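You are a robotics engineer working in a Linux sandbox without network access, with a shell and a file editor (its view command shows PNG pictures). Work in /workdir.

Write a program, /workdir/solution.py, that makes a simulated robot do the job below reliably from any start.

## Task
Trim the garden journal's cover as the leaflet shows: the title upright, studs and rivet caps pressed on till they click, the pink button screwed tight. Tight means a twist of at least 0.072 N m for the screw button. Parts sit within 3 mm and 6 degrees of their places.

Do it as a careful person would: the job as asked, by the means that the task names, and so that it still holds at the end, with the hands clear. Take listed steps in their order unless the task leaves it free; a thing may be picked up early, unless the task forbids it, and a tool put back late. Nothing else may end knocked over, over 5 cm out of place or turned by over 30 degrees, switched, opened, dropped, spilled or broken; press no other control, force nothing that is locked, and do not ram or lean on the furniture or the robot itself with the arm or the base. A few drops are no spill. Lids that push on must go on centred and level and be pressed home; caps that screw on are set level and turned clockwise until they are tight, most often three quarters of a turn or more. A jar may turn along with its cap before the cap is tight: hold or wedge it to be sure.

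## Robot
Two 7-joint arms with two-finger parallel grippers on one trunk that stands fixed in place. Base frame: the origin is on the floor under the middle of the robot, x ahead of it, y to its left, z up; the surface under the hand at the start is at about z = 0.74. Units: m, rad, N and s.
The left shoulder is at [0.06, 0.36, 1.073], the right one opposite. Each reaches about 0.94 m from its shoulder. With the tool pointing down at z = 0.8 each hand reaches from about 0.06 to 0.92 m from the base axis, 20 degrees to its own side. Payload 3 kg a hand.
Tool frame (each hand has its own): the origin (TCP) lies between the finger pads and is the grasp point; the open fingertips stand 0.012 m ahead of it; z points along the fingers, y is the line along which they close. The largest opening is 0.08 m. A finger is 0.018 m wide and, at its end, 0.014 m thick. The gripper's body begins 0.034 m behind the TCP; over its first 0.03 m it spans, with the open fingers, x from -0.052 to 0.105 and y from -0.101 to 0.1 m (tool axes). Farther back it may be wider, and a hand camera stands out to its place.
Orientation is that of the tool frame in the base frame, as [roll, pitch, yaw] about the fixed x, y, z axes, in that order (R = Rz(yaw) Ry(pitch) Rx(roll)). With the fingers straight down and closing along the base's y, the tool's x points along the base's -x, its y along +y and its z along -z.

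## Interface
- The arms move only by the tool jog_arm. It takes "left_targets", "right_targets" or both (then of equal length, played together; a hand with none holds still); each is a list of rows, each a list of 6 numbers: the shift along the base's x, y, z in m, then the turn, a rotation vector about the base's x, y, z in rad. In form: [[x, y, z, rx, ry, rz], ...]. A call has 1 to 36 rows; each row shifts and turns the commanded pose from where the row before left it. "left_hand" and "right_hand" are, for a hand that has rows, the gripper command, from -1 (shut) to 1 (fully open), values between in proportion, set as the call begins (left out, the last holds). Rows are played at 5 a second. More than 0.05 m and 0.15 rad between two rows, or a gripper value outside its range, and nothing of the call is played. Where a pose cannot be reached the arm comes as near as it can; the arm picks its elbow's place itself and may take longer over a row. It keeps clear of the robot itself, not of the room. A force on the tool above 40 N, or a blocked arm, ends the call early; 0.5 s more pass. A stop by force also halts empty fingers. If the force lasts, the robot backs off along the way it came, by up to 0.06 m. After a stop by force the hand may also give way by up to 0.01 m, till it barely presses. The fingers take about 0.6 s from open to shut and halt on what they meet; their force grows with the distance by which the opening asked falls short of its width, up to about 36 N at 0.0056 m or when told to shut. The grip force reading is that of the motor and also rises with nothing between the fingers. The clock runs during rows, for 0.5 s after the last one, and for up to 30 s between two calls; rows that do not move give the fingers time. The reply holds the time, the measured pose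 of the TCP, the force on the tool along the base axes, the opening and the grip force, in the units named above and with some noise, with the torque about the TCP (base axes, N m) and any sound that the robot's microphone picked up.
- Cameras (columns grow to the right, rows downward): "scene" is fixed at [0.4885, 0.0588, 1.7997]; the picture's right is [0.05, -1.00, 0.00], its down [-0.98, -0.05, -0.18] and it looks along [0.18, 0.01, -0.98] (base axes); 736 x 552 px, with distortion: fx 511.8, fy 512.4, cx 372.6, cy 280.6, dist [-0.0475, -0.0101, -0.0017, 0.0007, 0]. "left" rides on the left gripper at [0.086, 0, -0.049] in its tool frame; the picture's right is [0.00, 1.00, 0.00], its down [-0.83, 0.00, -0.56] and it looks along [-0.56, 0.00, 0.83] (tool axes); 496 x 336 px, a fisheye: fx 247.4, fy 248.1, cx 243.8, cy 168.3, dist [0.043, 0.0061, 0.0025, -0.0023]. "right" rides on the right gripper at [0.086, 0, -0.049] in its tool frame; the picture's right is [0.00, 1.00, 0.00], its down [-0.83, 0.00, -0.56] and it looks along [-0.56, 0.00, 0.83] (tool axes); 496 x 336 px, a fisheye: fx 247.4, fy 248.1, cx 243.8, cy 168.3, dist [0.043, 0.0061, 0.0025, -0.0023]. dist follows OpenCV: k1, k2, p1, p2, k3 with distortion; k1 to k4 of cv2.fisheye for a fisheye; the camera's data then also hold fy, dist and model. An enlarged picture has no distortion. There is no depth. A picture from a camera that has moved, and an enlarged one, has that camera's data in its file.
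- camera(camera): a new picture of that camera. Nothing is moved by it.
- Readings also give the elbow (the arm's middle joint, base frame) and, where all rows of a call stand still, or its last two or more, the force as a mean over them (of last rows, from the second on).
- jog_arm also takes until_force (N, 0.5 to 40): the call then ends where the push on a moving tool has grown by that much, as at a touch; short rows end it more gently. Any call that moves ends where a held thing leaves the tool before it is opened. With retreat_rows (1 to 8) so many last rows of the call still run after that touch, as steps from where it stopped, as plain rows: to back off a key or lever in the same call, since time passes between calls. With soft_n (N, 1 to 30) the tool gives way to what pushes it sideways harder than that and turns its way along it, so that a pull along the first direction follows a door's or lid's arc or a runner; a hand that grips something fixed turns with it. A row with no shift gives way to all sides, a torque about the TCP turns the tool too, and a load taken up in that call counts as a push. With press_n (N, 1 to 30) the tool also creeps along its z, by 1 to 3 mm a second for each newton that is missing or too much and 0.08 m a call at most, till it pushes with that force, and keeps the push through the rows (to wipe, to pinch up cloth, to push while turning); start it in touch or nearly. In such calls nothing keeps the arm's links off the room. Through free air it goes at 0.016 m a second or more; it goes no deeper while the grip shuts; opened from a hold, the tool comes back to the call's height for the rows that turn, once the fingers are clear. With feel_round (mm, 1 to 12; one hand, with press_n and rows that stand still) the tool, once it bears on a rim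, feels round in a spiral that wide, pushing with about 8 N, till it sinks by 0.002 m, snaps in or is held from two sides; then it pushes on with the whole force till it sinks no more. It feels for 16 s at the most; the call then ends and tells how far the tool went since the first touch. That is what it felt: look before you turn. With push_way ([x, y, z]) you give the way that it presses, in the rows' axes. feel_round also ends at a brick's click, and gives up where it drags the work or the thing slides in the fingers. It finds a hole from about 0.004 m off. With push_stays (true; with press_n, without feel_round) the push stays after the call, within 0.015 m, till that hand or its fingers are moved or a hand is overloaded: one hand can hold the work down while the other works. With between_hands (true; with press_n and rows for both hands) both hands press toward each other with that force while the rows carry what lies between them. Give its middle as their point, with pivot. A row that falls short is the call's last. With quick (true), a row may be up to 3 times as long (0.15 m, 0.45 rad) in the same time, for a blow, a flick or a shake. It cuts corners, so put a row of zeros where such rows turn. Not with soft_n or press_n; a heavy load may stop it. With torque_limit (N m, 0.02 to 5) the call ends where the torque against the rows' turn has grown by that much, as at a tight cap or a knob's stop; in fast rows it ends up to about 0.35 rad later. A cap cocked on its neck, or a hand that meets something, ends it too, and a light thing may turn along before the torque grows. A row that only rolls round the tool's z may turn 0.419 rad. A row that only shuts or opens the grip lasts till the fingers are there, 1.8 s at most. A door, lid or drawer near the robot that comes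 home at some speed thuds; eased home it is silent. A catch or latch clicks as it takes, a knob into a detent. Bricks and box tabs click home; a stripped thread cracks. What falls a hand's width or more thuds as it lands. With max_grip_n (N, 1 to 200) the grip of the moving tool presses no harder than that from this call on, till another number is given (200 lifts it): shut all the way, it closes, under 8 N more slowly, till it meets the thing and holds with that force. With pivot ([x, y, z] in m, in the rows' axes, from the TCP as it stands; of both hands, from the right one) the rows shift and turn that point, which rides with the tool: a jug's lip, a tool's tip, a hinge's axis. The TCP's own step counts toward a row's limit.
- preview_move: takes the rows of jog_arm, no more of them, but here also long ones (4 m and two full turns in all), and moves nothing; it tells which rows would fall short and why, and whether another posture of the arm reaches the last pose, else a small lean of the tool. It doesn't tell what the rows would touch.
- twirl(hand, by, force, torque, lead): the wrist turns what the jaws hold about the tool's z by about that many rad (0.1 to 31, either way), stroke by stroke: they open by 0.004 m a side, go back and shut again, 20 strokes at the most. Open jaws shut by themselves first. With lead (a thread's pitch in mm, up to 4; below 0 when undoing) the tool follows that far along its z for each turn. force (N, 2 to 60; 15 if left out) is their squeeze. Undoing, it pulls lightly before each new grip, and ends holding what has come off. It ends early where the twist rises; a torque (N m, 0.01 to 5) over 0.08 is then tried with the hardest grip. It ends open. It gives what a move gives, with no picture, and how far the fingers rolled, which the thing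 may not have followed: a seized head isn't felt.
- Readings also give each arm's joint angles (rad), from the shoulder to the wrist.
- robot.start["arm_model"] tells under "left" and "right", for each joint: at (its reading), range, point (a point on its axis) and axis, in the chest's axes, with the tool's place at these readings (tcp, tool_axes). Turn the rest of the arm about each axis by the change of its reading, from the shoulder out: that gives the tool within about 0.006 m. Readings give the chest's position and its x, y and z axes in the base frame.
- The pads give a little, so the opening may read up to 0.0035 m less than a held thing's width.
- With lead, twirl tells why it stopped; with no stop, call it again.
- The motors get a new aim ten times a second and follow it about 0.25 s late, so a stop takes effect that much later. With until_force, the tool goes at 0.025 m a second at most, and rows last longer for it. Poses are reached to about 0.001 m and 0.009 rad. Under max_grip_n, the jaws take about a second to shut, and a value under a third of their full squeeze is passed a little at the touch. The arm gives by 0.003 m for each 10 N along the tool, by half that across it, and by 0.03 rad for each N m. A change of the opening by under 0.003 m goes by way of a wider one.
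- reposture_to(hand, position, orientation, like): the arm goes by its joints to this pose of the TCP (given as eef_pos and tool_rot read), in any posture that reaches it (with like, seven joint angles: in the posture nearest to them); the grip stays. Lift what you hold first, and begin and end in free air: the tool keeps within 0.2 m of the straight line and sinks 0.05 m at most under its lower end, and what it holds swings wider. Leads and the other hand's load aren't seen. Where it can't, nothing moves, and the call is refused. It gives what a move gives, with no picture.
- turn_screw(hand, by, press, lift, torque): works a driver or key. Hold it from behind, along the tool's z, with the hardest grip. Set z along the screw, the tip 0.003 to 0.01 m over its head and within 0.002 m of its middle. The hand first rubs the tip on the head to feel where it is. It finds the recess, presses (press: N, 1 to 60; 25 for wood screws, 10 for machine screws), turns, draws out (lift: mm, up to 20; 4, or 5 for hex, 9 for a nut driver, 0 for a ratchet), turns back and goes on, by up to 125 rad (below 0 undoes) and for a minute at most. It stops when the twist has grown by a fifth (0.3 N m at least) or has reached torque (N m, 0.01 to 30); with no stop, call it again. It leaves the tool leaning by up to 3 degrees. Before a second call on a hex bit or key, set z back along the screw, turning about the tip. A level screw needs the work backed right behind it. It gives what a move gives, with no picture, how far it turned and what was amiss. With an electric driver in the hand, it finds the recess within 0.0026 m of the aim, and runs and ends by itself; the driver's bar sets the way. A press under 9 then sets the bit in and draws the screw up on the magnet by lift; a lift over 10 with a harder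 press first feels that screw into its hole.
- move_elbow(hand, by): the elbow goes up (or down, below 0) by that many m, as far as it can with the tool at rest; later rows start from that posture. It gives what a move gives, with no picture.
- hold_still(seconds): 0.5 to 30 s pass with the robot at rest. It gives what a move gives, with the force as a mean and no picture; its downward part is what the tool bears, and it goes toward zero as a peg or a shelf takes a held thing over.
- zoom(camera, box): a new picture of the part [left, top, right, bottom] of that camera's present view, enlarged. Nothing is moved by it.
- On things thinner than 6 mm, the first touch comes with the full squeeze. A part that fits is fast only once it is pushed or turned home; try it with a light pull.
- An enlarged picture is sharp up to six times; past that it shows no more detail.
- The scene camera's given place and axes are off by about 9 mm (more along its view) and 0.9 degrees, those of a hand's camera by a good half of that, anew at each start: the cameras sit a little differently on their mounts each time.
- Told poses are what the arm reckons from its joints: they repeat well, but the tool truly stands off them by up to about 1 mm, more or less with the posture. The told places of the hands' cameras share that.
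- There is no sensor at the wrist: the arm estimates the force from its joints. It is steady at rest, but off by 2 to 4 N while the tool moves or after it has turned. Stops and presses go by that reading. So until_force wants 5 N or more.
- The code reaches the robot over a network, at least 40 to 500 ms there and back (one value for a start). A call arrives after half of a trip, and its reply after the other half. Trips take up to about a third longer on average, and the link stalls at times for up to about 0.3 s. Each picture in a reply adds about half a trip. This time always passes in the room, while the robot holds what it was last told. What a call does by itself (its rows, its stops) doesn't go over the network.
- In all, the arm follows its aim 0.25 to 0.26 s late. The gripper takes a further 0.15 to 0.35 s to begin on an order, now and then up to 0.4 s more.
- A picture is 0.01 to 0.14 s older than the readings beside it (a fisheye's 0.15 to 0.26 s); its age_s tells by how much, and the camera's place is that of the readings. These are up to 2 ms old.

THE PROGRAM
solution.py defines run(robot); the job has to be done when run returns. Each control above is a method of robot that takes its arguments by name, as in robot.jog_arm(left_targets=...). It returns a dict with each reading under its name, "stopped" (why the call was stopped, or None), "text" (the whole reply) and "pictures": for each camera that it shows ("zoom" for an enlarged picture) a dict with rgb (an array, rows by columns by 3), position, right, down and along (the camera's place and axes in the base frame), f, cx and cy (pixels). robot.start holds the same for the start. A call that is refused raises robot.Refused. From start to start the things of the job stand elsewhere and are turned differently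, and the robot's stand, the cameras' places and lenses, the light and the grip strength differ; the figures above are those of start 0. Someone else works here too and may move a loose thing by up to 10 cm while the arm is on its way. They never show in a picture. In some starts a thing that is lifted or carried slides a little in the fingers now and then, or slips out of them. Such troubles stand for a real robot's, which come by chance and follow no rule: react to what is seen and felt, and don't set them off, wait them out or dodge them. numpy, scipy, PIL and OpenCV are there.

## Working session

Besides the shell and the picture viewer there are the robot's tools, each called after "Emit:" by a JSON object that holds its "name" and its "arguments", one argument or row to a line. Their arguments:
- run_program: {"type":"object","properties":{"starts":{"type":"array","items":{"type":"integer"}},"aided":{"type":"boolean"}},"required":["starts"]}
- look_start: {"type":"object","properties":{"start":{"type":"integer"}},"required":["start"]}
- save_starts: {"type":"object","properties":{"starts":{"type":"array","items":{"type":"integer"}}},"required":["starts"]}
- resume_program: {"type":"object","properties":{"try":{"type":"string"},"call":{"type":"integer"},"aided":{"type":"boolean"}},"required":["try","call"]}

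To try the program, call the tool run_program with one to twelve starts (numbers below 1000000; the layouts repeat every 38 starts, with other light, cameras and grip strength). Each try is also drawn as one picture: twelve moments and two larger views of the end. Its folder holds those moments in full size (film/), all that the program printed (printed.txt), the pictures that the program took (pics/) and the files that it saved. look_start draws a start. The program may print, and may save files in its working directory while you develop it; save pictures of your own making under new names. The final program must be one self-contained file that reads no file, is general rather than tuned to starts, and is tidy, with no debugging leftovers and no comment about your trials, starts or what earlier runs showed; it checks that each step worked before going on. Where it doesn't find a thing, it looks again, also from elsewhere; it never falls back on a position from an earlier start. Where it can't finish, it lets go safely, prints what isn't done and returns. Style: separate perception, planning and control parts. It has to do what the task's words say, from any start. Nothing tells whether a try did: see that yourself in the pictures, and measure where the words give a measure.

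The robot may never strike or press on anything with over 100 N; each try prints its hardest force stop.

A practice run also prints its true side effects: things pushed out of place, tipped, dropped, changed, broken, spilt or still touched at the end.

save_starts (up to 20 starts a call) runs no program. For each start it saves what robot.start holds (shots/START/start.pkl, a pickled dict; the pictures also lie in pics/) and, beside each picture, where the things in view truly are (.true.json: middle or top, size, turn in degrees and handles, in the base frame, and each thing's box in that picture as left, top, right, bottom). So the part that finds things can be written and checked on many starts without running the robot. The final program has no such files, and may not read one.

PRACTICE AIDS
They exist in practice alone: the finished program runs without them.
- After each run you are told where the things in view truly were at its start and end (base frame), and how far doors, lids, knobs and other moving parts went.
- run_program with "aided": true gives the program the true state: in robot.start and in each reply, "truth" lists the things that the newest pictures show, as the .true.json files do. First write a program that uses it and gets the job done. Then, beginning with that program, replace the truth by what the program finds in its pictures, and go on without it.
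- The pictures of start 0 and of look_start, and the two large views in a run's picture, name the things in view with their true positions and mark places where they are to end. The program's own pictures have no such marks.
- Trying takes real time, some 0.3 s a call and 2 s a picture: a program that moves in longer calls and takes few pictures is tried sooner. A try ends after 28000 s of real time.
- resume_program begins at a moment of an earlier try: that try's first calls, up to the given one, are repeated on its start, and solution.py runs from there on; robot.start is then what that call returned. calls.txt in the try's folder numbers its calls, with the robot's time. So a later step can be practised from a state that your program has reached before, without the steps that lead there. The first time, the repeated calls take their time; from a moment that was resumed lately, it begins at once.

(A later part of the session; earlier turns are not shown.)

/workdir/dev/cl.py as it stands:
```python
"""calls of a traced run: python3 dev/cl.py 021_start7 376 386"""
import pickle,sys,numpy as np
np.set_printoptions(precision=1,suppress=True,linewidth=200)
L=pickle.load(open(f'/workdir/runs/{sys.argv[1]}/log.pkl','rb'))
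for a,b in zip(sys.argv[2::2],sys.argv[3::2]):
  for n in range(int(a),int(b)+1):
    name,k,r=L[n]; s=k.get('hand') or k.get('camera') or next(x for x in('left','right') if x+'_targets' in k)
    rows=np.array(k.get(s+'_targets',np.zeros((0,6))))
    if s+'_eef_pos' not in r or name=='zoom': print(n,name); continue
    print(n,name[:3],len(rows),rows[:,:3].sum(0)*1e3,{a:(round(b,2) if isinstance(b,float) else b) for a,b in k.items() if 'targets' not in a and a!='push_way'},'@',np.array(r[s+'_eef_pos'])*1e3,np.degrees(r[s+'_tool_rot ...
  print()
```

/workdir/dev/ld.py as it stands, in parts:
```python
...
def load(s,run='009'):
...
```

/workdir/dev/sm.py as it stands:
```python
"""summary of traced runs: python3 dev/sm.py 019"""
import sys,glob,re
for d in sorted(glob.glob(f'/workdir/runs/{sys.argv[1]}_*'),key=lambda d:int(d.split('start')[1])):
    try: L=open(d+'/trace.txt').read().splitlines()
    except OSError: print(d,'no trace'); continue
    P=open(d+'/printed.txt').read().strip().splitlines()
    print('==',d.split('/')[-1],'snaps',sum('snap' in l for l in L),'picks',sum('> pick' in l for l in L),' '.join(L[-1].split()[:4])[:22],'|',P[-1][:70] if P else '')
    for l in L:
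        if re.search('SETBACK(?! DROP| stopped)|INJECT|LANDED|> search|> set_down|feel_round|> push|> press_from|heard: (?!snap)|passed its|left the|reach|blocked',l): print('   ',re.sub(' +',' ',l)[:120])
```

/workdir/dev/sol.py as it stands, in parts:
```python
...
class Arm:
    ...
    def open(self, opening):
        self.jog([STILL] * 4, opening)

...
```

Emit:
{"name": "run_program", "arguments": {
  "starts": [41,44,38,39,40,42,43,46,51,52,55,56],
  "aided": true
}}

```text
start 41: the program ran to its end; ended at 404 s after 184 calls; force stops 0; side effects: none; picture: runs/022_start41/film.png
truly, at the start (base frame, m): title card middle [0.855, 0.315, 0.758], turned -86.0 degrees; label frame middle [0.79, 0.311, 0.759], turned -86.0 degrees; lace rosette middle [0.716, 0.341, 0.759], turned -86.0 degrees; copper bezel middle [0.721, 0.258, 0.76], turned -86.0 degrees; key charm middle [0.755, -0.185, 0.759], turned -91.0 degrees; corner stud middle [0.507, -0.101, 0.746], turned -120.0 degrees; corner stud middle [0.852, -0.3, 0.746], turned -59.0 degrees; corner stud middle [0.539, 0.053, 0.746], turned 44.0 degrees; corner stud middle [0.773, -0.1, 0.746], turned 78.0 degrees; rivet cap middle [0.869, -0.068, 0.745], turned -56.0 degrees; rivet cap middle [0.686, -0.105, 0.745], turned 19.0 degrees; rivet cap middle [0.814, -0.116, 0.745], turned -165.0 degrees; screw button middle [0.884, 0.044, 0.748], turned -69.0 degrees; charm rest middle [0.755, -0.184, 0.751], turned -91.0 degrees; garden journal middle [0.74, 0.1, 0.774], turned -90.0 degrees; peg board middle [0.783, 0.31, 0.751], turned -86.0 degrees
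truly, at the end (base frame, m): title card middle [0.667, 0.209, 0.764], turned -68.0 degrees; label frame middle [0.789, 0.311, 0.759], turned -86.0 degrees; lace rosette middle [0.715, 0.341, 0.759], turned -86.0 degrees; copper bezel middle [0.721, 0.258, 0.76], turned -86.0 degrees; key charm middle [0.755, -0.185, 0.759], turned -91.0 degrees; corner stud middle [0.507, -0.101, 0.746], turned -120.0 degrees; corner stud middle [0.852, -0.3, 0.746], turned -59.0 degrees; corner stud middle [0.539, 0.053, 0.746], turned 44.0 degrees; corner stud middle [0.773, -0.1, 0.746], turned 78.0 degrees; rivet cap middle [0.776, -0.028, 0.745], turned 170.0 degrees; rivet cap middle [0.686, -0.105, 0.745], turned 19.0 degrees; rivet cap middle [0.814, -0.116, 0.745], turned -165.0 degrees; screw button middle [0.884, 0.044, 0.748], turned -69.0 degrees
Setback: DROPPED rivet cap.
Setback: DROPPED rivet cap.
Setback: the screw button is not where it was seen.
Setback: DROPPED title card.
Setback: the title card is not where it was seen.
Setback: the title card is not where it was seen.
Setback: the title card is not where it was seen.
Setback: the title card is not where it was seen.
Setback: the title card is not where it was seen.
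Setback: the title card is not where it was seen.
Setback: the title card is not where it was seen.
Not done: title card (label, spine side and label, open side); label frame (label, spine side and label, open side); key charm (key); rivet cap (label, spine side); rivet cap (label, open side); rivet cap (key); lace rosette (screw); copper bezel (screw); screw button (screw); corner stud (head, spine side); corner stud (head, open side); corner stud (foot, spine side); corner stud (foot, open side)

start 44: the program ran to its end; ended at 287 s after 134 calls; force stops 0; side effects: none; picture: runs/022_start44/film.png
truly, at the start (base frame, m): title card middle [0.864, 0.434, 0.758], turned -82.0 degrees; label frame middle [0.8, 0.424, 0.759], turned -82.0 degrees; lace rosette middle [0.724, 0.449, 0.759], turned -82.0 degrees; copper bezel middle [0.736, 0.367, 0.76], turned -82.0 degrees; key charm middle [0.691, -0.009, 0.759], turned -61.0 degrees; corner stud middle [0.7, -0.107, 0.746], turned 79.0 degrees; corner stud middle [0.801, 0.031, 0.746], turned 47.0 degrees; corner stud middle [0.504, -0.075, 0.746], turned -29.0 degrees; corner stud middle [0.815, -0.218, 0.746], turned 44.0 degrees; rivet cap middle [0.675, 0.075, 0.745], turned 14.0 degrees; rivet cap middle [0.697, -0.222, 0.745], turned 171.0 degrees; rivet cap middle [0.635, -0.126, 0.745], turned 76.0 degrees; screw button middle [0.597, 0.017, 0.748], turned 92.0 degrees; charm rest middle [0.691, -0.008, 0.751], turned -61.0 degrees; garden journal middle [0.74, 0.2, 0.774], turned -90.0 degrees
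truly, at the end (base frame, m): title card middle [0.815, 0.303, 0.765], turned -90.0 degrees; label frame middle [0.8, 0.424, 0.759], turned -82.0 degrees; lace rosette middle [0.724, 0.449, 0.759], turned -82.0 degrees; copper bezel middle [0.736, 0.367, 0.76], turned -82.0 degrees; key charm middle [0.691, -0.009, 0.759], turned -61.0 degrees; corner stud middle [0.7, -0.107, 0.746], turned 79.0 degrees; corner stud middle [0.801, 0.031, 0.746], turned 47.0 degrees; corner stud middle [0.504, -0.075, 0.746], turned -29.0 degrees; corner stud middle [0.815, -0.218, 0.746], turned 44.0 degrees; rivet cap middle [0.675, 0.075, 0.745], turned 14.0 degrees; rivet cap middle [0.697, -0.222, 0.745], turned 171.0 degrees; rivet cap middle [0.635, -0.126, 0.745], turned 76.0 degrees; screw button middle [0.597, 0.017, 0.748], turned 92.0 degrees
Setback: DROPPED title card.
Setback: the title card is not where it was seen.
Setback: the title card is not where it was seen.
Setback: the title card is not where it was seen.
Setback: the title card is not where it was seen.
Setback: the title card is not where it was seen.
Setback: the title card is not where it was seen.
Setback: the title card is not where it was seen.
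Not done: title card (label, spine side and label, open side); label frame (label, spine side and label, open side); key charm (key); rivet cap (label, spine side); rivet cap (label, open side); rivet cap (key); lace rosette (screw); copper bezel (screw); screw button (screw); corner stud (head, spine side); corner stud (head, open side); corner stud (foot, spine side); corner stud (foot, open side)

start 38: the program ran to its end; ended at 1094 s after 437 calls; force stops 0; side effects: none; picture: runs/022_start38/film.png
truly, at the start (base frame, m): title card middle [0.811, 0.305, 0.758], turned -91.0 degrees; label frame middle [0.746, 0.307, 0.759], turned -91.0 degrees; lace rosette middle [0.675, 0.343, 0.759], turned -91.0 degrees; copper bezel middle [0.673, 0.26, 0.76], turned -91.0 degrees; key charm middle [0.789, -0.154, 0.759], turned -104.0 degrees; corner stud middle [0.855, -0.237, 0.746], turned -89.0 degrees; corner stud middle [0.57, -0.045, 0.746], turned -159.0 degrees; corner stud middle [0.59, 0.145, 0.746], turned -32.0 degrees; corner stud middle [0.774, -0.347, 0.746], turned 62.0 degrees; rivet cap middle [0.639, -0.264, 0.745], turned 177.0 degrees; rivet cap middle [0.688, -0.268, 0.745], turned 158.0 degrees; rivet cap middle [0.874, 0.162, 0.745], turned 74.0 degrees; screw button middle [0.71, -0.16, 0.748], turned 102.0 degrees; charm rest middle [0.789, -0.153, 0.751], turned -104.0 degrees; garden journal middle [0.74, 0.05, 0.774], turned -90.0 degrees; peg board middle [0.739, 0.307, 0.751], turned -91.0 degrees
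truly, at the end (base frame, m): title card middle [0.789, 0.046, 0.783], turned -90.0 degrees; label frame middle [0.789, 0.045, 0.787], turned -90.0 degrees; lace rosette middle [0.73, 0.045, 0.784], turned -60.0 degrees; copper bezel middle [0.73, 0.046, 0.789], turned -112.0 degrees; key charm middle [0.677, 0.044, 0.784], turned -90.0 degrees; corner stud middle [0.657, 0.1, 0.788], turned 34.0 degrees; corner stud middle [0.825, 0.1, 0.788], turned -69.0 degrees; corner stud middle [0.825, -0.008, 0.788], turned 79.0 degrees; corner stud middle [0.657, -0.008, 0.788], turned 98.0 degrees; rivet cap middle [0.79, 0.011, 0.795], turned 153.0 degrees; rivet cap middle [0.678, 0.07, 0.792], turned -171.0 degrees; rivet cap middle [0.79, 0.081, 0.795], turned 79.0 degrees; screw button middle [0.731, 0.046, 0.8], turned 122.0 degrees
Setback: DROPPED rivet cap.
Setback: DROPPED corner stud.
Setback: DROPPED corner stud.
Setback: the part cannot be fitted as it lies in the fingers.
The cover is trimmed.

start 39: the program ran to its end; ended at 437 s after 172 calls; force stops 0; side effects: none; picture: runs/022_start39/film.png
truly, at the start (base frame, m): title card middle [0.672, 0.376, 0.758], turned -103.0 degrees; label frame middle [0.609, 0.391, 0.759], turned -103.0 degrees; lace rosette middle [0.547, 0.441, 0.759], turned -103.0 degrees; copper bezel middle [0.528, 0.36, 0.76], turned -103.0 degrees; key charm middle [0.655, -0.092, 0.759], turned -74.0 degrees; corner stud middle [0.48, -0.112, 0.746], turned 54.0 degrees; corner stud middle [0.765, -0.15, 0.746], turned -96.0 degrees; corner stud middle [0.566, -0.123, 0.746], turned 151.0 degrees; corner stud middle [0.773, -0.035, 0.746], turned -141.0 degrees; rivet cap middle [0.728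, -0.001, 0.745], turned -157.0 degrees; rivet cap middle [0.825, -0.032, 0.745], turned 20.0 degrees; rivet cap middle [0.489, 0.177, 0.745], turned 102.0 degrees; screw button middle [0.655, 0.021, 0.748], turned 40.0 degrees; charm rest middle [0.655, -0.091, 0.751], turned -74.0 degrees; peg board middle [0.602, 0.392, 0.751], turned -103.0 degrees; garden journal middle [0.69, 0.15, 0.774], turned -90.0 degrees
truly, at the end (base frame, m): title card middle [0.739, 0.146, 0.783], turned -90.0 degrees; label frame middle [0.739, 0.146, 0.787], turned -90.0 degrees; lace rosette middle [0.547, 0.441, 0.759], turned -103.0 degrees; copper bezel middle [0.528, 0.36, 0.76], turned -103.0 degrees; key charm middle [0.643, 0.021, 0.742], turned -51.0 degrees; corner stud middle [0.48, -0.112, 0.746], turned 54.0 degrees; corner stud middle [0.765, -0.15, 0.746], turned -96.0 degrees; corner stud middle [0.566, -0.123, 0.746], turned 151.0 degrees; corner stud middle [0.773, -0.035, 0.746], turned -141.0 degrees; rivet cap middle [0.728, -0.001, 0.745], turned -157.0 degrees; rivet cap middle [0.541, -0.019, 0.745], turned 69.0 degrees; rivet cap middle [0.489, 0.177, 0.745], turned 102.0 degrees; screw button middle [0.663, 0.023, 0.748], turned 38.0 degrees; peg board middle [0.602, 0.392, 0.751], turned -103.0 degrees
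Setback: DROPPED key charm.
Setback: no hand can grip the key charm.
Setback: no hand can grip the key charm.
Setback: no hand can grip the key charm.
Setback: no hand can grip the key charm.
Setback: no hand can grip the key charm.
Setback: no hand can grip the key charm.
Setback: no hand can grip the key charm.
Not done: key charm (key); rivet cap (label, spine side); rivet cap (label, open side); rivet cap (key); lace rosette (screw); copper bezel (screw); screw button (screw); corner stud (head, spine side); corner stud (head, open side); corner stud (foot, spine side); corner stud (foot, open side)

start 40: the program ran to its end; ended at 1069 s after 410 calls; force stops 0; side effects: none; picture: runs/022_start40/film.png
truly, at the start (base frame, m): title card middle [0.774, 0.358, 0.758], turned -95.0 degrees; label frame middle [0.709, 0.364, 0.759], turned -95.0 degrees; lace rosette middle [0.641, 0.406, 0.759], turned -95.0 degrees; copper bezel middle [0.633, 0.323, 0.76], turned -95.0 degrees; key charm middle [0.767, -0.151, 0.759], turned -125.0 degrees; corner stud middle [0.87, -0.183, 0.746], turned 80.0 degrees; corner stud middle [0.504, 0.131, 0.746], turned -72.0 degrees; corner stud middle [0.544, -0.154, 0.746], turned 107.0 degrees; corner stud middle [0.531, 0.011, 0.746], turned 47.0 degrees; rivet cap middle [0.845, 0.097, 0.745], turned -171.0 degrees; rivet cap middle [0.613, -0.097, 0.745], turned -28.0 degrees; rivet cap middle [0.476, -0.073, 0.745], turned -22.0 degrees; screw button middle [0.672, -0.116, 0.748], turned 38.0 degrees; charm rest middle [0.768, -0.15, 0.751], turned -125.0 degrees; garden journal middle [0.69, 0.1, 0.774], turned -90.0 degrees; peg board middle [0.702, 0.365, 0.751], turned -95.0 degrees
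truly, at the end (base frame, m): 
Setback: DROPPED rivet cap.
Setback: DROPPED label frame.
Setback: no hand can grip the label frame.
Setback: no hand can grip the label frame.
Setback: no hand can grip the label frame.
Setback: no hand can grip the label frame.
Setback: no hand can grip the label frame.
Setback: no hand can grip the label frame.
Setback: no hand can grip the label frame.
Setback: no hand can grip the label frame.
Setback: no hand can grip the label frame.
Setback: no hand can grip the label frame.
Setback: no hand can grip the label frame.
Setback: no hand can grip the label frame.
Setback: no hand can grip the label frame.
Setback: DROPPED title card.
Setback: no hand can grip the label frame.
Setback: no hand can grip the label frame.
Setback: no hand can grip the label frame.
Setback: no hand can grip the label frame.
Setback: no hand can grip the label frame.
Setback: no hand can grip the label frame.
Setback: no hand can grip the label frame.
Setback: no hand can grip the label frame.
Not done: label frame (label, spine side and label, open side); key charm (key); rivet cap (label, spine side); rivet cap (label, open side); rivet cap (key); lace rosette (screw); copper bezel (screw); screw button (screw); corner stud (head, spine side); corner stud (head, open side); corner stud (foot, spine side); corner stud (foot, open side)

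start 42: the program ran to its end; ended at 239 s after 108 calls; force stops 0; side effects: none; picture: runs/022_start42/film.png
truly, at the start (base frame, m): title card middle [0.688, 0.295, 0.758], turned -112.0 degrees; label frame middle [0.628, 0.319, 0.759], turned -112.0 degrees; lace rosette middle [0.573, 0.378, 0.759], turned -112.0 degrees; copper bezel middle [0.543, 0.301, 0.76], turned -112.0 degrees; key charm middle [0.715, -0.142, 0.759], turned -87.0 degrees; corner stud middle [0.819, -0.252, 0.746], turned 119.0 degrees; corner stud middle [0.452, -0.036, 0.746], turned -67.0 degrees; corner stud middle [0.814, -0.063, 0.746], turned -119.0 degrees; corner stud middle [0.502, -0.09, 0.746], turned -23.0 degrees; rivet cap middle [0.766, -0.258, 0.745], turned -70.0 degrees; rivet cap middle [0.667, -0.046, 0.745], turned 19.0 degrees; rivet cap middle [0.634, -0.068, 0.745], turned -65.0 degrees; screw button middle [0.49, -0.155, 0.748], turned 176.0 degrees; charm rest middle [0.715, -0.141, 0.751], turned -87.0 degrees; peg board middle [0.621, 0.322, 0.751], turned -112.0 degrees; garden journal middle [0.69, 0.1, 0.774], turned -90.0 degrees
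truly, at the end (base frame, m): title card middle [0.73, 0.229, 0.741], turned -96.0 degrees; label frame middle [0.628, 0.319, 0.759], turned -112.0 degrees; lace rosette middle [0.573, 0.378, 0.759], turned -112.0 degrees; copper bezel middle [0.543, 0.301, 0.76], turned -112.0 degrees; key charm middle [0.715, -0.142, 0.759], turned -87.0 degrees; corner stud middle [0.819, -0.252, 0.746], turned 119.0 degrees; corner stud middle [0.452, -0.036, 0.746], turned -67.0 degrees; corner stud middle [0.814, -0.063, 0.746], turned -119.0 degrees; corner stud middle [0.502, -0.09, 0.746], turned -23.0 degrees; rivet cap middle [0.766, -0.258, 0.745], turned -70.0 degrees; rivet cap middle [0.667, -0.046, 0.745], turned 19.0 degrees; rivet cap middle [0.634, -0.068, 0.745], turned -65.0 degrees; screw button middle [0.49, -0.155, 0.748], turned 176.0 degrees; peg board middle [0.621, 0.322, 0.751], turned -112.0 degrees
Setback: DROPPED title card.
Setback: no hand can grip the title card.
Setback: no hand can grip the title card.
Setback: no hand can grip the title card.
Setback: no hand can grip the title card.
Setback: no hand can grip the title card.
Setback: no hand can grip the title card.
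Setback: no hand can grip the title card.
Not done: title card (label, spine side and label, open side); label frame (label, spine side and label, open side); key charm (key); rivet cap (label, spine side); rivet cap (label, open side); rivet cap (key); lace rosette (screw); copper bezel (screw); screw button (screw); corner stud (head, spine side); corner stud (head, open side); corner stud (foot, spine side); corner stud (foot, open side)

start 43: the program ran to its end; ended at 344 s after 135 calls; force stops 0; side effects: none; picture: runs/022_start43/film.png
truly, at the start (base frame, m): title card middle [0.726, 0.339, 0.758], turned -78.0 degrees; label frame middle [0.662, 0.326, 0.759], turned -78.0 degrees; lace rosette middle [0.585, 0.345, 0.759], turned -78.0 degrees; copper bezel middle [0.602, 0.264, 0.76], turned -78.0 degrees; key charm middle [0.803, -0.168, 0.759], turned -111.0 degrees; corner stud middle [0.629, -0.1, 0.746], turned -110.0 degrees; corner stud middle [0.471, -0.091, 0.746], turned -52.0 degrees; corner stud middle [0.672, -0.317, 0.746], turned -68.0 degrees; corner stud middle [0.824, -0.248, 0.746], turned 8.0 degrees; rivet cap middle [0.721, -0.259, 0.745], turned 64.0 degrees; rivet cap middle [0.734, -0.087, 0.745], turned -49.0 degrees; rivet cap middle [0.657, -0.03, 0.745], turned 53.0 degrees; screw button middle [0.677, -0.071, 0.748], turned 67.0 degrees; peg board middle [0.655, 0.324, 0.751], turned -78.0 degrees; garden journal middle [0.74, 0.1, 0.774], turned -90.0 degrees; charm rest middle [0.804, -0.167, 0.751], turned -111.0 degrees
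truly, at the end (base frame, m): title card middle [0.761, 0.206, 0.764], turned -86.0 degrees; label frame middle [0.662, 0.326, 0.759], turned -78.0 degrees; lace rosette middle [0.585, 0.345, 0.759], turned -78.0 degrees; copper bezel middle [0.602, 0.264, 0.76], turned -78.0 degrees; key charm middle [0.803, -0.168, 0.759], turned -111.0 degrees; corner stud middle [0.629, -0.1, 0.746], turned -110.0 degrees; corner stud middle [0.471, -0.091, 0.746], turned -52.0 degrees; corner stud middle [0.672, -0.317, 0.746], turned -68.0 degrees; corner stud middle [0.824, -0.248, 0.746], turned 8.0 degrees; rivet cap middle [0.721, -0.259, 0.745], turned 64.0 degrees; rivet cap middle [0.734, -0.087, 0.745], turned -49.0 degrees; rivet cap middle [0.657, -0.03, 0.745], turned 53.0 degrees; screw button middle [0.677, -0.071, 0.748], turned 67.0 degrees; peg board middle [0.655, 0.324, 0.751], turned -78.0 degrees
Setback: DROPPED title card.
Setback: the title card is not where it was seen.
Setback: the title card is not where it was seen.
Setback: the title card is not where it was seen.
Setback: the title card is not where it was seen.
Setback: the title card is not where it was seen.
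Setback: the title card is not where it was seen.
Setback: the title card is not where it was seen.
Not done: title card (label, spine side and label, open side); label frame (label, spine side and label, open side); key charm (key); rivet cap (label, spine side); rivet cap (label, open side); rivet cap (key); lace rosette (screw); copper bezel (screw); screw button (screw); corner stud (head, spine side); corner stud (head, open side); corner stud (foot, spine side); corner stud (foot, open side)

start 46: the program ran to its end; ended at 316 s after 136 calls; force stops 0; side effects: none; picture: runs/022_start46/film.png
truly, at the start (base frame, m): title card middle [0.789, 0.309, 0.758], turned -76.0 degrees; label frame middle [0.726, 0.293, 0.759], turned -76.0 degrees; lace rosette middle [0.648, 0.31, 0.759], turned -76.0 degrees; copper bezel middle [0.668, 0.229, 0.76], turned -76.0 degrees; key charm middle [0.772, -0.161, 0.759], turned -105.0 degrees; corner stud middle [0.592, -0.126, 0.746], turned 74.0 degrees; corner stud middle [0.455, -0.309, 0.746], turned -106.0 degrees; corner stud middle [0.643, -0.203, 0.746], turned -166.0 degrees; corner stud middle [0.834, -0.163, 0.746], turned 141.0 degrees; rivet cap middle [0.769, -0.246, 0.745], turned -50.0 degrees; rivet cap middle [0.812, -0.238, 0.745], turned -69.0 degrees; rivet cap middle [0.469, -0.239, 0.745], turned 88.0 degrees; screw button middle [0.635, -0.264, 0.748], turned 18.0 degrees; garden journal middle [0.69, 0.0, 0.774], turned -90.0 degrees; peg board middle [0.719, 0.292, 0.751], turned -76.0 degrees; charm rest middle [0.772, -0.16, 0.751], turned -105.0 degrees
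truly, at the end (base frame, m): title card middle [0.75, 0.106, 0.764], turned -90.0 degrees; label frame middle [0.726, 0.293, 0.759], turned -76.0 degrees; lace rosette middle [0.647, 0.31, 0.759], turned -76.0 degrees; copper bezel middle [0.668, 0.229, 0.76], turned -76.0 degrees; key charm middle [0.772, -0.161, 0.759], turned -105.0 degrees; corner stud middle [0.592, -0.126, 0.746], turned 74.0 degrees; corner stud middle [0.455, -0.309, 0.746], turned -106.0 degrees; corner stud middle [0.643, -0.203, 0.746], turned -166.0 degrees; corner stud middle [0.834, -0.163, 0.746], turned 141.0 degrees; rivet cap middle [0.769, -0.246, 0.745], turned -50.0 degrees; rivet cap middle [0.812, -0.238, 0.745], turned -69.0 degrees; rivet cap middle [0.469, -0.239, 0.745], turned 88.0 degrees; screw button middle [0.635, -0.264, 0.748], turned 18.0 degrees
Setback: DROPPED title card.
Setback: the title card is not where it was seen.
Setback: the title card is not where it was seen.
Setback: the title card is not where it was seen.
Setback: the title card is not where it was seen.
Setback: the title card is not where it was seen.
Setback: the title card is not where it was seen.
Setback: the title card is not where it was seen.
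Not done: title card (label, spine side and label, open side); label frame (label, spine side and label, open side); key charm (key); rivet cap (label, spine side); rivet cap (label, open side); rivet cap (key); lace rosette (screw); copper bezel (screw); screw button (screw); corner stud (head, spine side); corner stud (head, open side); corner stud (foot, spine side); corner stud (foot, open side)

start 51: the program ran to its end; ended at 299 s after 128 calls; force stops 0; side effects: none; picture: runs/022_start51/film.png
truly, at the start (base frame, m): title card middle [0.729, 0.445, 0.758], turned -83.0 degrees; label frame middle [0.664, 0.438, 0.759], turned -83.0 degrees; lace rosette middle [0.589, 0.464, 0.759], turned -83.0 degrees; copper bezel middle [0.598, 0.381, 0.76], turned -83.0 degrees; key charm middle [0.704, -0.126, 0.759], turned -70.0 degrees; corner stud middle [0.689, -0.213, 0.746], turned 111.0 degrees; corner stud middle [0.437, 0.054, 0.746], turned -46.0 degrees; corner stud middle [0.463, 0.21, 0.746], turned 5.0 degrees; corner stud middle [0.584, 0.002, 0.746], turned -151.0 degrees; rivet cap middle [0.546, -0.258, 0.745], turned -45.0 degrees; rivet cap middle [0.694, 0.007, 0.745], turned 40.0 degrees; rivet cap middle [0.883, -0.086, 0.745], turned -179.0 degrees; screw button middle [0.761, -0.041, 0.748], turned 136.0 degrees; charm rest middle [0.704, -0.125, 0.751], turned -70.0 degrees; peg board middle [0.657, 0.437, 0.751], turned -83.0 degrees; garden journal middle [0.69, 0.15, 0.774], turned -90.0 degrees
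truly, at the end (base frame, m): title card middle [0.733, 0.357, 0.748], turned -87.0 degrees; label frame middle [0.664, 0.438, 0.759], turned -83.0 degrees; lace rosette middle [0.589, 0.464, 0.759], turned -83.0 degrees; copper bezel middle [0.598, 0.381, 0.76], turned -83.0 degrees; key charm middle [0.704, -0.126, 0.759], turned -70.0 degrees; corner stud middle [0.689, -0.213, 0.746], turned 111.0 degrees; corner stud middle [0.437, 0.054, 0.746], turned -46.0 degrees; corner stud middle [0.463, 0.21, 0.746], turned 5.0 degrees; corner stud middle [0.584, 0.002, 0.746], turned -151.0 degrees; rivet cap middle [0.546, -0.258, 0.745], turned -45.0 degrees; rivet cap middle [0.694, 0.007, 0.745], turned 40.0 degrees; rivet cap middle [0.58, -0.1, 0.745], turned 70.0 degrees; screw button middle [0.761, -0.041, 0.748], turned 136.0 degrees; peg board middle [0.657, 0.437, 0.751], turned -83.0 degrees
Setback: DROPPED title card.
Setback: the title card is not where it was seen.
Setback: no hand can grip the title card.
Setback: no hand can grip the title card.
Setback: no hand can grip the title card.
Setback: no hand can grip the title card.
Setback: no hand can grip the title card.
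Setback: no hand can grip the title card.
Not done: title card (label, spine side and label, open side); label frame (label, spine side and label, open side); key charm (key); rivet cap (label, spine side); rivet cap (label, open side); rivet cap (key); lace rosette (screw); copper bezel (screw); screw button (screw); corner stud (head, spine side); corner stud (head, open side); corner stud (foot, spine side); corner stud (foot, open side)

start 52: the program ran to its end; ended at 296 s after 142 calls; force stops 0; side effects: none; picture: runs/022_start52/film.png
truly, at the start (base frame, m): title card middle [0.76, 0.363, 0.758], turned -87.0 degrees; label frame middle [0.695, 0.36, 0.759], turned -87.0 degrees; lace rosette middle [0.621, 0.392, 0.759], turned -87.0 degrees; copper bezel middle [0.625, 0.309, 0.76], turned -87.0 degrees; key charm middle [0.693, -0.019, 0.759], turned -67.0 degrees; corner stud middle [0.481, 0.143, 0.746], turned -163.0 degrees; corner stud middle [0.508, 0.04, 0.746], turned -130.0 degrees; corner stud middle [0.606, -0.032, 0.746], turned 86.0 degrees; corner stud middle [0.634, -0.179, 0.746], turned -28.0 degrees; rivet cap middle [0.55, 0.057, 0.745], turned 83.0 degrees; rivet cap middle [0.587, -0.267, 0.745], turned 28.0 degrees; rivet cap middle [0.738, -0.128, 0.745], turned 16.0 degrees; screw button middle [0.571, -0.084, 0.748], turned -139.0 degrees; peg board middle [0.687, 0.36, 0.751], turned -87.0 degrees; garden journal middle [0.69, 0.15, 0.774], turned -90.0 degrees
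truly, at the end (base frame, m): title card middle [0.744, 0.312, 0.749], turned -72.0 degrees; label frame middle [0.694, 0.359, 0.759], turned -88.0 degrees; lace rosette middle [0.621, 0.391, 0.759], turned -88.0 degrees; copper bezel middle [0.624, 0.308, 0.76], turned -88.0 degrees; key charm middle [0.693, -0.019, 0.759], turned -67.0 degrees; corner stud middle [0.481, 0.143, 0.746], turned -163.0 degrees; corner stud middle [0.508, 0.04, 0.746], turned -130.0 degrees; corner stud middle [0.606, -0.032, 0.746], turned 86.0 degrees; corner stud middle [0.634, -0.179, 0.746], turned -28.0 degrees; rivet cap middle [0.55, 0.057, 0.745], turned 83.0 degrees; rivet cap middle [0.587, -0.267, 0.745], turned 28.0 degrees; rivet cap middle [0.738, -0.128, 0.745], turned 16.0 degrees; screw button middle [0.571, -0.084, 0.748], turned -139.0 degrees; peg board middle [0.687, 0.358, 0.751], turned -88.0 degrees
Setback: DROPPED title card.
Setback: the hand met something beside the part.
Setback: the hand met something beside the part.
Setback: the hand met something beside the part.
Setback: the hand met something beside the part.
Setback: the hand met something beside the part.
Setback: the hand met something beside the part.
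Setback: the hand met something beside the part.
Not done: title card (label, spine side and label, open side); label frame (label, spine side and label, open side); key charm (key); rivet cap (label, spine side); rivet cap (label, open side); rivet cap (key); lace rosette (screw); copper bezel (screw); screw button (screw); corner stud (head, spine side); corner stud (head, open side); corner stud (foot, spine side); corner stud (foot, open side)

start 55: the program ran to its end; ended at 377 s after 151 calls; force stops 0; side effects: none; picture: runs/022_start55/film.png
truly, at the start (base frame, m): title card middle [0.771, 0.286, 0.758], turned -88.0 degrees; label frame middle [0.706, 0.284, 0.759], turned -88.0 degrees; lace rosette middle [0.633, 0.316, 0.759], turned -88.0 degrees; copper bezel middle [0.635, 0.233, 0.76], turned -88.0 degrees; key charm middle [0.81, -0.171, 0.759], turned -113.0 degrees; corner stud middle [0.876, 0.185, 0.746], turned 122.0 degrees; corner stud middle [0.528, 0.083, 0.746], turned -166.0 degrees; corner stud middle [0.586, -0.25, 0.746], turned -86.0 degrees; corner stud middle [0.761, -0.318, 0.746], turned 170.0 degrees; rivet cap middle [0.591, 0.102, 0.745], turned -52.0 degrees; rivet cap middle [0.679, -0.221, 0.745], turned -83.0 degrees; rivet cap middle [0.599, -0.16, 0.745], turned 78.0 degrees; screw button middle [0.885, -0.193, 0.748], turned 140.0 degrees; peg board middle [0.698, 0.283, 0.751], turned -88.0 degrees; garden journal middle [0.74, 0.05, 0.774], turned -90.0 degrees; charm rest middle [0.81, -0.17, 0.751], turned -113.0 degrees
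truly, at the end (base frame, m): title card middle [0.787, 0.236, 0.754], turned -104.0 degrees; label frame middle [0.706, 0.284, 0.759], turned -88.0 degrees; lace rosette middle [0.633, 0.316, 0.759], turned -88.0 degrees; copper bezel middle [0.635, 0.233, 0.76], turned -88.0 degrees; key charm middle [0.81, -0.171, 0.759], turned -113.0 degrees; corner stud middle [0.539, -0.021, 0.746], turned -138.0 degrees; corner stud middle [0.528, 0.083, 0.746], turned -166.0 degrees; corner stud middle [0.586, -0.25, 0.746], turned -86.0 degrees; corner stud middle [0.761, -0.318, 0.746], turned 170.0 degrees; rivet cap middle [0.591, 0.102, 0.745], turned -52.0 degrees; rivet cap middle [0.679, -0.221, 0.745], turned -83.0 degrees; rivet cap middle [0.599, -0.16, 0.745], turned 78.0 degrees; screw button middle [0.885, -0.193, 0.748], turned 140.0 degrees
Setback: DROPPED title card.
Setback: the title card is not where it was seen.
Setback: the title card is not where it was seen.
Setback: the title card is not where it was seen.
Setback: the title card is not where it was seen.
Setback: the title card is not where it was seen.
Setback: the title card is not where it was seen.
Setback: the title card is not where it was seen.
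Not done: title card (label, spine side and label, open side); label frame (label, spine side and label, open side); key charm (key); rivet cap (label, spine side); rivet cap (label, open side); rivet cap (key); lace rosette (screw); copper bezel (screw); screw button (screw); corner stud (head, spine side); corner stud (head, open side); corner stud (foot, spine side); corner stud (foot, open side)

start 56: the program ran to its end; ended at 1137 s after 481 calls; force stops 0; side effects: none; picture: runs/022_start56/film.png
truly, at the start (base frame, m): title card middle [0.637, 0.348, 0.758], turned -58.0 degrees; label frame middle [0.582, 0.313, 0.759], turned -58.0 degrees; lace rosette middle [0.502, 0.305, 0.759], turned -58.0 degrees; copper bezel middle [0.546, 0.234, 0.76], turned -58.0 degrees; key charm middle [0.81, -0.09, 0.759], turned -117.0 degrees; corner stud middle [0.746, -0.215, 0.746], turned -14.0 degrees; corner stud middle [0.646, -0.156, 0.746], turned -45.0 degrees; corner stud middle [0.473, -0.14, 0.746], turned -55.0 degrees; corner stud middle [0.819, -0.274, 0.746], turned -130.0 degrees; rivet cap middle [0.563, -0.113, 0.745], turned -162.0 degrees; rivet cap middle [0.728, -0.135, 0.745], turned 85.0 degrees; rivet cap middle [0.906, -0.167, 0.745], turned -55.0 degrees; screw button middle [0.546, -0.044, 0.748], turned -154.0 degrees; peg board middle [0.576, 0.309, 0.751], turned -58.0 degrees; charm rest middle [0.811, -0.089, 0.751], turned -117.0 degrees; garden journal middle [0.69, 0.05, 0.774], turned -90.0 degrees
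truly, at the end (base frame, m): title card middle [0.739, 0.047, 0.783], turned -90.0 degrees; label frame middle [0.739, 0.046, 0.787], turned -90.0 degrees; lace rosette middle [0.68, 0.046, 0.784], turned -30.0 degrees; copper bezel middle [0.68, 0.046, 0.789], turned -66.0 degrees; key charm middle [0.627, 0.044, 0.784], turned -91.0 degrees; corner stud middle [0.607, 0.1, 0.788], turned 17.0 degrees; corner stud middle [0.775, -0.008, 0.788], turned -93.0 degrees; corner stud middle [0.775, 0.1, 0.788], turned -56.0 degrees; corner stud middle [0.607, -0.008, 0.788], turned -101.0 degrees; rivet cap middle [0.628, 0.07, 0.792], turned -154.0 degrees; rivet cap middle [0.74, 0.011, 0.795], turned 95.0 degrees; rivet cap middle [0.74, 0.081, 0.795], turned 97.0 degrees; screw button middle [0.681, 0.046, 0.8], turned -155.0 degrees; peg board middle [0.576, 0.309, 0.751], turned -58.0 degrees
Setback: DROPPED key charm.
Setback: DROPPED rivet cap.
Setback: the part does not sit in its place.
Setback: DROPPED corner stud.
The cover is trimmed.
```

```bash
cd /workdir; python3 dev/sm.py 022
```

```text
== 022_start38 snaps 7 picks 17 428 1094 cpu 168.03989 | The cover is trimmed.
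     46 125 > set_down []
     46 125 INJECT rivet cap [] [500. 19.9 837.8]
     50 134 LANDED (array([586., 52., 745.]), 150.0, 0)
    287 737 INJECT corner stud ['heard: thud'] [666.9 -39.1 837.5]
    291 747 LANDED (array([570., -45., 746.]), -159.0, 0)
    291 747 > search [corner stud]
    304 774 INJECT corner stud [] [678.3 -32.6 838.9]
    308 781 LANDED (array([570., -45., 746.]), -159.0, 0)
    394 996 SETBACK the part cannot be fitted as it lies in the fingers
    397 1000 > set_down []
== 022_start39 snaps 0 picks 11 169 437 cpu 123.193127 | Not done: key charm (key); rivet cap (label, spine side); rivet cap (l
     45 136 > set_down []
    109 275 INJECT key charm [] [627.1 170.5 837.6]
    113 284 LANDED (array([643., 21., 742.]), -51.0, 0)
    113 284 > search [key charm]
    120 308 SETBACK no hand can grip the key charm
    128 328 SETBACK no hand can grip the key charm
    136 348 SETBACK no hand can grip the key charm
    144 369 SETBACK no hand can grip the key charm
    152 389 SETBACK no hand can grip the key charm
    160 408 SETBACK no hand can grip the key charm
    168 429 SETBACK no hand can grip the key charm
== 022_start40 snaps 0 picks 26 402 1069 cpu 322.61848 | Not done: label frame (label, spine side and label, open side); key ch
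     45 137 > set_down []
     45 137 INJECT rivet cap [] [709.2 72.2 837.7]
     49 146 LANDED (array([853., 77., 745.]), -46.0, 180)
     55 169 > push_into_reach [<stud P[ 869.6 -183.3 738.9] y0.0 t0.0 s0.63>]
     67 202 > set_down []
     67 202 INJECT label frame [] [548.7 152.2 839. ]
     71 225 LANDED (array([665., 293., 750.]), -117.0, 0)
     82 259 > set_down []
     94 294 > push_into_reach [<stud P[ 869.4 -183.5 739. ] y0.0 t0.0 s0.70>]
     94 294 > search [label frame]
    120 366 SETBACK no hand can grip the label frame
    129 388 > push_into_reach [<stud P[ 869.2 -183.6 739.7] y0.0 t0.0 s0.83>]
    135 406 SETBACK no hand can grip the label frame
    144 429 > push_into_reach [<stud P[ 869.5 -183.5 739.5] y0.0 t0.0 s0.83>]
    150 446 SETBACK no hand can grip the label frame
    159 470 > push_into_reach [<stud P[ 869.4 -183.4 739.4] y0.0 t0.0 s0.85>]
    165 487 SETBACK no hand can grip the label frame
    174 510 > push_into_reach [<stud P[ 869.3 -183.4 739.7] y0.0 t0.0 s0.82>]
    180 527 SETBACK no hand can grip the label frame
    189 550 > push_into_reach [<stud P[ 869.4 -183.3 739.4] y0.0 t0.0 s0.80>]
    195 567 SETBACK no hand can grip the label frame
    204 592 > push_into_reach [<stud P[ 869.6 -183.4 739.5] y0.0 t0.0 s0.84>]
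    210 610 SETBACK no hand can grip the label frame
    219 633 > push_into_reach [<stud P[ 869.9 -182.9 738.6] y0.0 t0.0 s0.67>]
    225 651 SETBACK no hand can grip the label frame
    234 674 > push_into_reach [<stud P[ 869.6 -183.1 739.4] y0.0 t0.0 s0.80>]
    240 692 SETBACK no hand can grip the label frame
    249 717 > push_into_reach [<stud P[ 868.9 -183.7 740.8] y0.0 t0.0 s0.94>]
    255 735 SETBACK no hand can grip the label frame
    264 760 > push_into_reach [<stud P[ 869.7 -183.1 739. ] y0.0 t0.0 s0.79>]
    270 778 SETBACK no hand can grip the label frame
    279 803 > push_into_reach [<stud P[ 869.4 -183.2 739.7] y0.0 t0.0 s0.83>]
    285 820 SETBACK no hand can grip the label frame
    294 846 > push_into_reach [<stud P[ 869.3 -183.6 738.4] y0.0 t0.0 s0.58>]
    300 864 SETBACK no hand can grip the label frame
    310 886 INJECT title card [] [761.3 260.3 838.4]
    314 893 LANDED (array([774., 358., 758.]), -95.0, 0)
    314 893 > search [title card]
    345 956 SETBACK no hand can grip the label frame
    353 971 SETBACK no hand can grip the label frame
    361 987 SETBACK no hand can grip the label frame
    369 1002 SETBACK no hand can grip the label frame
    377 1016 SETBACK no hand can grip the label frame
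    385 1032 SETBACK no hand can grip the label frame
    393 1049 SETBACK no hand can grip the label frame
    401 1063 SETBACK no hand can grip the label frame
== 022_start41 snaps 0 picks 3 175 404 cpu 123.712780 | Not done: title card (label, spine side and label, open side); label f
     45 122 > set_down []
     45 122 INJECT rivet cap [] [811.1 -71.9 838.3]
     49 128 LANDED (array([ 814., -116., 745.]), -165.0, 0)
     60 161 > set_down []
     60 161 INJECT rivet cap [] [763.3 -73.5 837.7]
     64 168 LANDED (array([776., -28., 745.]), 170.0, 0)
     70 192 SETBACK the screw button is not where it was seen
     83 220 > set_down []
     83 220 INJECT title card [] [555.4 97.6 839.4]
     87 228 LANDED (array([667., 209., 764.]), -68.0, 31)
     87 228 > search [title card]
    102 269 SETBACK the title card is not where it was seen
    105 272 > search [title card]
    114 292 SETBACK the title card is not where it was seen
    117 294 > search [title card]
    126 313 SETBACK the title card is not where it was seen
    129 315 > search [title card]
    138 334 SETBACK the title card is not where it was seen
    141 337 > search [title card]
    150 356 SETBACK the title card is not where it was seen
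    153 358 > search [title card]
    162 378 SETBACK the title card is not where it was seen
    165 381 > search [title card]
    174 399 SETBACK the title card is not where it was seen
== 022_start42 snaps 0 picks 8 105 239 cpu 92.6460631 | Not done: title card (label, spine side and label, open side); label f
     45 122 INJECT title card [] [740.4 96.7 838.9]
     49 130 LANDED (array([730., 229., 741.]), -96.0, 0)
     49 130 > search [title card]
     56 147 SETBACK no hand can grip the title card
     64 162 SETBACK no hand can grip the title card
     72 176 SETBACK no hand can grip the title card
     80 189 SETBACK no hand can grip the title card
     88 205 SETBACK no hand can grip the title card
     96 219 SETBACK no hand can grip the title card
    104 234 SETBACK no hand can grip the title card
== 022_start43 snaps 0 picks 1 132 344 cpu 96.4456878 | Not done: title card (label, spine side and label, open side); label f
     46 141 INJECT title card [] [789. 96.9 838.2]
     50 150 LANDED (array([761., 206., 764.]), -86.0, 33)
     50 150 > search [title card]
     59 177 SETBACK the title card is not where it was seen
     62 181 > search [title card]
     71 204 SETBACK the title card is not where it was seen
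     74 207 > search [title card]
     83 231 SETBACK the title card is not where it was seen
     86 234 > search [title card]
     95 257 SETBACK the title card is not where it was seen
     98 261 > search [title card]
    107 285 SETBACK the title card is not where it was seen
    110 288 > search [title card]
    119 312 SETBACK the title card is not where it was seen
    122 316 > search [title card]
    131 338 SETBACK the title card is not where it was seen
== 022_start44 snaps 0 picks 1 131 286 cpu 93.1582104 | Not done: title card (label, spine side and label, open side); label f
     45 122 INJECT title card [] [787.1 195.7 839.5]
     49 129 LANDED (array([815., 303., 765.]), -90.0, 35)
     49 129 > search [title card]
     58 157 SETBACK the title card is not where it was seen
     61 160 > search [title card]
     70 175 SETBACK the title card is not where it was seen
     73 178 > search [title card]
     82 196 SETBACK the title card is not where it was seen
     85 199 > search [title card]
     94 217 SETBACK the title card is not where it was seen
     97 219 > search [title card]
    106 238 SETBACK the title card is not where it was seen
    109 240 > search [title card]
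    118 260 SETBACK the title card is not where it was seen
    121 263 > search [title card]
    130 282 SETBACK the title card is not where it was seen
== 022_start46 snaps 0 picks 1 133 316 cpu 90.3236852 | Not done: title card (label, spine side and label, open side); label f
     47 133 INJECT title card [] [738.9 -3.5 839. ]
     51 142 LANDED (array([750., 106., 764.]), -90.0, 33)
     51 142 > search [title card]
     60 164 SETBACK the title card is not where it was seen
     63 167 > search [title card]
     72 188 SETBACK the title card is not where it was seen
     75 191 > search [title card]
     84 212 SETBACK the title card is not where it was seen
     87 215 > search [title card]
     96 237 SETBACK the title card is not where it was seen
     99 240 > search [title card]
    108 262 SETBACK the title card is not where it was seen
    111 265 > search [title card]
    120 287 SETBACK the title card is not where it was seen
    123 290 > search [title card]
    132 311 SETBACK the title card is not where it was seen
== 022_start51 snaps 0 picks 8 125 299 cpu 84.6832526 | Not done: title card (label, spine side and label, open side); label f
     44 126 > set_down []
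     61 171 INJECT title card ['heard: thud'] [735.6 247.3 838.3]
     65 178 LANDED (array([733., 357., 748.]), -87.0, 9)
     65 178 > search [title card]
     74 199 SETBACK the title card is not where it was seen
     77 202 > search [title card]
     84 219 SETBACK no hand can grip the title card
     92 233 SETBACK no hand can grip the title card
    100 248 SETBACK no hand can grip the title card
    108 263 SETBACK no hand can grip the title card
    116 279 SETBACK no hand can grip the title card
    124 293 SETBACK no hand can grip the title card
== 022_start52 snaps 0 picks 8 139 296 cpu 70.6855290 | Not done: title card (label, spine side and label, open side); label f
     45 124 INJECT title card [] [745.2 208.4 838.9]
     49 131 LANDED (array([746., 314., 749.]), -71.0, 0)
     49 131 > search [title card]
     60 155 SETBACK the hand met something beside the part
     72 176 SETBACK the hand met something beside the part
     84 198 SETBACK the hand met something beside the part
     98 221 SETBACK the hand met something beside the part
    111 244 SETBACK the hand met something beside the part
    125 268 SETBACK the hand met something beside the part
    138 291 SETBACK the hand met something beside the part
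== 022_start55 snaps 0 picks 2 148 377 cpu 75.1365419 | Not done: title card (label, spine side and label, open side); label f
     47 150 > set_down []
     62 195 INJECT title card [] [786.4 80.9 837.6]
     66 204 LANDED (array([787., 236., 754.]), -104.0, 19)
     66 204 > search [title card]
     75 228 SETBACK the title card is not where it was seen
     78 232 > search [title card]
     87 252 SETBACK the title card is not where it was seen
     90 256 > search [title card]
     99 276 SETBACK the title card is not where it was seen
    102 280 > search [title card]
    111 300 SETBACK the title card is not where it was seen
    114 304 > search [title card]
    123 324 SETBACK the title card is not where it was seen
    126 328 > search [title card]
    135 348 SETBACK the title card is not where it was seen
    138 352 > search [title card]
    147 371 SETBACK the title card is not where it was seen
== 022_start56 snaps 7 picks 19 473 1137 cpu 120.96022 | The cover is trimmed.
     46 124 > set_down []
    109 250 INJECT key charm [] [710.4 13.3 838.7]
    113 257 LANDED (array([810., -91., 759.]), -116.0, 0)
    113 257 > search [key charm]
    185 394 press [right 18] {'feel_round': 2} -> stopped in row 8 (right hand): it sank and bears again, or is held from tw
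    198 425 INJECT rivet cap [] [737.7 83.9 837.3]
    202 432 LANDED (array([659., 54., 787.]), 0.0, 180)
    202 432 > search [rivet cap]
    222 478 press [left 10] {'feel_round': 3} -> stopped in row 8 (left hand): it sank and bears again, or is held from two 
    225 497 press [left 18] {'feel_round': 2} -> None @[739.8 77.4 805.3] F[-3.8, -2.2, 9.7] 
    227 502 > press_from_above [rivet cap (label, spine side)]
    241 526 SETBACK the part does not sit in its place
    255 553 > set_down []
    426 1040 INJECT corner stud [] [700.9 -92. 838.3]
    430 1046 LANDED (array([ 645., -156., 746.]), -44.0, 0)
    450 1084 press [right 10] {'feel_round': 3} -> stopped in row 6 (right hand): it sank and bears again, or is held from t
```

```bash
cd /workdir; python3 dev/cl.py 020_start15 244 248 259 261;  python3 dev/cl.py 020_start3 43 47; grep -n "left the" runs/019_start15/trace.txt | head -3; python3 - <<'E'
import pickle,glob,numpy as np
for d in sorted(glob.glob('/workdir/runs/02[01]_*')+glob.glob('/workdir/runs/019_*')):
    L=pickle.load(open(d+'/log.pkl','rb')); o=[]
    for n,(name,k,r) in enumerate(L):
        for s in('left','right'):
            if k.get(s+'_hand')==-1 and len(k[s+'_targets'])==4 and r[s+'_opening']>.005: o.append(f"{r[s+'_opening']*1e3:.1f}"); g=r[s+'_grip_force']
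    print(d[-11:],g,*o)
E
```

```text
244 jog 7 [  0.   0. -20.] {'until_force': 7.0} @ [690.8 268.9 767.2] [179.9  -0.9 125. ] F [-0.4, 1.8, 1.9] o 48.0 
245 jog 4 [0. 0. 0.] {'left_hand': -1.0} @ [690.9 269.  766.9] [179.9  -0.9 125. ] F [-0.8, 2.1, 2.1] o 32.5 
246 jog 6 [ 0.  0. 14.] {'until_force': 7.0} @ [691.4 268.5 780.9] [179.9  -0.9 125. ] F [1.0, -1.3, -2.2] o 0.0 
247 jog 4 [0. 0. 0.] {'left_hand': 0.2} @ [691.4 268.4 780.8] [179.9  -0.9 125. ] F [0.9, -1.0, -2.2] o 47.5 
248 jog 7 [ 0.  0. 58.] {} @ [690.5 268.2 838.4] [179.9  -0.9 125. ] F [1.5, -0.8, -2.3] o 47.5 

259 jog 7 [  0.   0. -20.] {'until_force': 7.0} @ [690.6 268.8 766.8] [-179.8   -1.1  122. ] F [-0.7, 1.3, -0.4] o 47.5 
260 jog 4 [0. 0. 0.] {'left_hand': -1.0} @ [690.5 268.8 766.8] [-179.8   -1.1  122. ] F [-0.8, 1.6, -0.4] o 32.3 
261 jog 6 [ 0.  0. 14.] {'until_force': 7.0} @ [691.  268.7 780.3] [-179.8   -1.1  122. ] F [1.5, -1.8, 1.1] o 32.3 

43 jog 3 [0. 1. 0.] {} @ [868.5 -67.5 782.9] [-179.6  -22.3   19.9] F [-1.7, 1.3, 0.6] o 26.0 
44 jog 8 [  0.   0. -29.] {'until_force': 7.0} @ [867.7 -67.9 755. ] [-179.7  -22.3   19.9] F [-0.9, 0.0, 3.4] o 26.0 
45 jog 4 [0. 0. 0.] {'right_hand': -1.0} @ [867.9 -68.2 755. ] [-179.7  -22.3   19.9] F [-0.6, -0.7, 4.0] o 11.4 
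46 jog 6 [ 0.  0. 14.] {'until_force': 7.0} @ [868.3 -67.2 768.2] [-179.7  -22.3   19.9] F [0.7, 0.2, -0.9] o 11.2 
47 jog 21 [-268.    8.   70.] {} @ [784.1 -64.4 839.2] [-177.2  -13.3  -17.9] F [1.6, 0.6, -0.2] o 0.0 heard: thud|stopped in row 9 (right hand): the held thing left the tool; the comma

92:232   445       ! stopped in row 8 (left hand): the held thing left the tool; the commanded pose is now the measured one
93:232   445 SETBACK stopped in row 8 (left hand): the held thing left the tool; the commanded pose is now the measured one
/019_start0 35.6 26.6 31.0 20.2 11.2 11.2 11.2 52.9 32.8 23.0 19.4 19.1 19.4 19.8
019_start11 39.7 27.0 31.0 19.8 11.2 11.2
019_start12 44.0 26.9 30.8 19.9 11.2 11.2 11.2 52.5 32.5 22.7 19.6 19.6 19.2
019_start14 42.0 26.9 30.9 20.1 11.2 11.2 11.2 52.7 32.3 23.1 19.7 19.7 19.7 19.7
019_start15 38.9 27.0 31.0 20.0 11.0 11.2 11.2 53.0 32.5 32.5
019_start17 38.7 27.1 31.1 19.9 11.4 11.2 11.4 52.6 33.0 22.8 19.5 19.6 19.8 19.4
019_start18 38.5 27.2 31.0 19.8 11.2 11.2 10.9 52.8 33.0 22.7 19.8 19.8 19.5 19.8
/019_start2 24.1 27.3 31.3 20.3 11.7 11.2 11.2 53.1 32.4 22.9 19.6 19.9 19.8 19.8
020_start11 39.9 11.2 26.7 31.0 19.8 11.2 10.9 11.2 53.0 32.9 22.9 19.5 19.8 19.5 19.5
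020_start12 44.5 26.9 30.8 19.9 11.2 11.2 11.2 52.8 32.5 22.4 19.6 19.6 19.6
020_start13 33.5 11.3 26.9 31.2 20.3 11.3 10.9 11.3 53.0 32.4 22.6 19.9 19.5 19.9 19.5
020_start14 42.4 26.9 30.9 20.1 11.2 11.2 11.2 53.0 32.6 23.1 19.7 19.7 19.7 20.1
020_start15 38.5 11.2 19.8 19.5 26.7 31.0 20.0 11.2 11.5 11.2 53.0 32.5 32.3 23.0 20.0 20.0 19.2 19.5
/020_start3 34.2 11.4 11.2
/021_start1 28.9 11.6 27.1 31.4 20.1 11.2 11.6 11.6 53.1 33.0 22.4 19.8 19.5 20.1 19.5
021_start10 22.0 27.0 31.2 20.2 11.6 11.6 11.6 53.2 32.9 22.9 19.8 19.8 19.9 20.2
021_start12 43.6 26.9 30.8 19.9 11.2 11.2 11.2 52.8 32.2 22.4 19.6 19.6 19.6 19.6
021_start16 44.1 26.7 31.1 20.0 11.3 10.8 11.3 52.9 32.9 32.0 22.3 19.6 19.6 19.8 19.8 19.3
021_start19 21.6 27.3 31.5 20.2 11.4 11.3 11.7 53.0 32.9 22.7 20.0 19.9 19.8 20.2
/021_start3 34.3 11.4 31.7 22.6
/021_start4 33.9 26.9 31.1 20.0 11.3 11.5 11.5 52.9 33.1 22.5 19.3 19.3 19.6 19.6
/021_start5 38.3 27.1 31.1 20.0 11.0 11.3 11.3 52.9 32.7 22.8 19.1 19.8 19.6 19.8
/021_start6 38.3
/021_start7 23.8 11.2 27.0 31.3 20.2 11.2 11.6 11.1 53.0 32.4 22.6 20.2 19.8 20.0 19.9
/021_start8 37.7 26.7 31.2 20.1 11.4 11.1 11.1 52.8 32.4 22.8 19.5 20.1 19.5 19.5
/021_start9 36.8 26.8 31.1 20.0 11.2 11.2 11.3 52.7 32.8 22.9 19.4 20.0 19.8 20.0
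```

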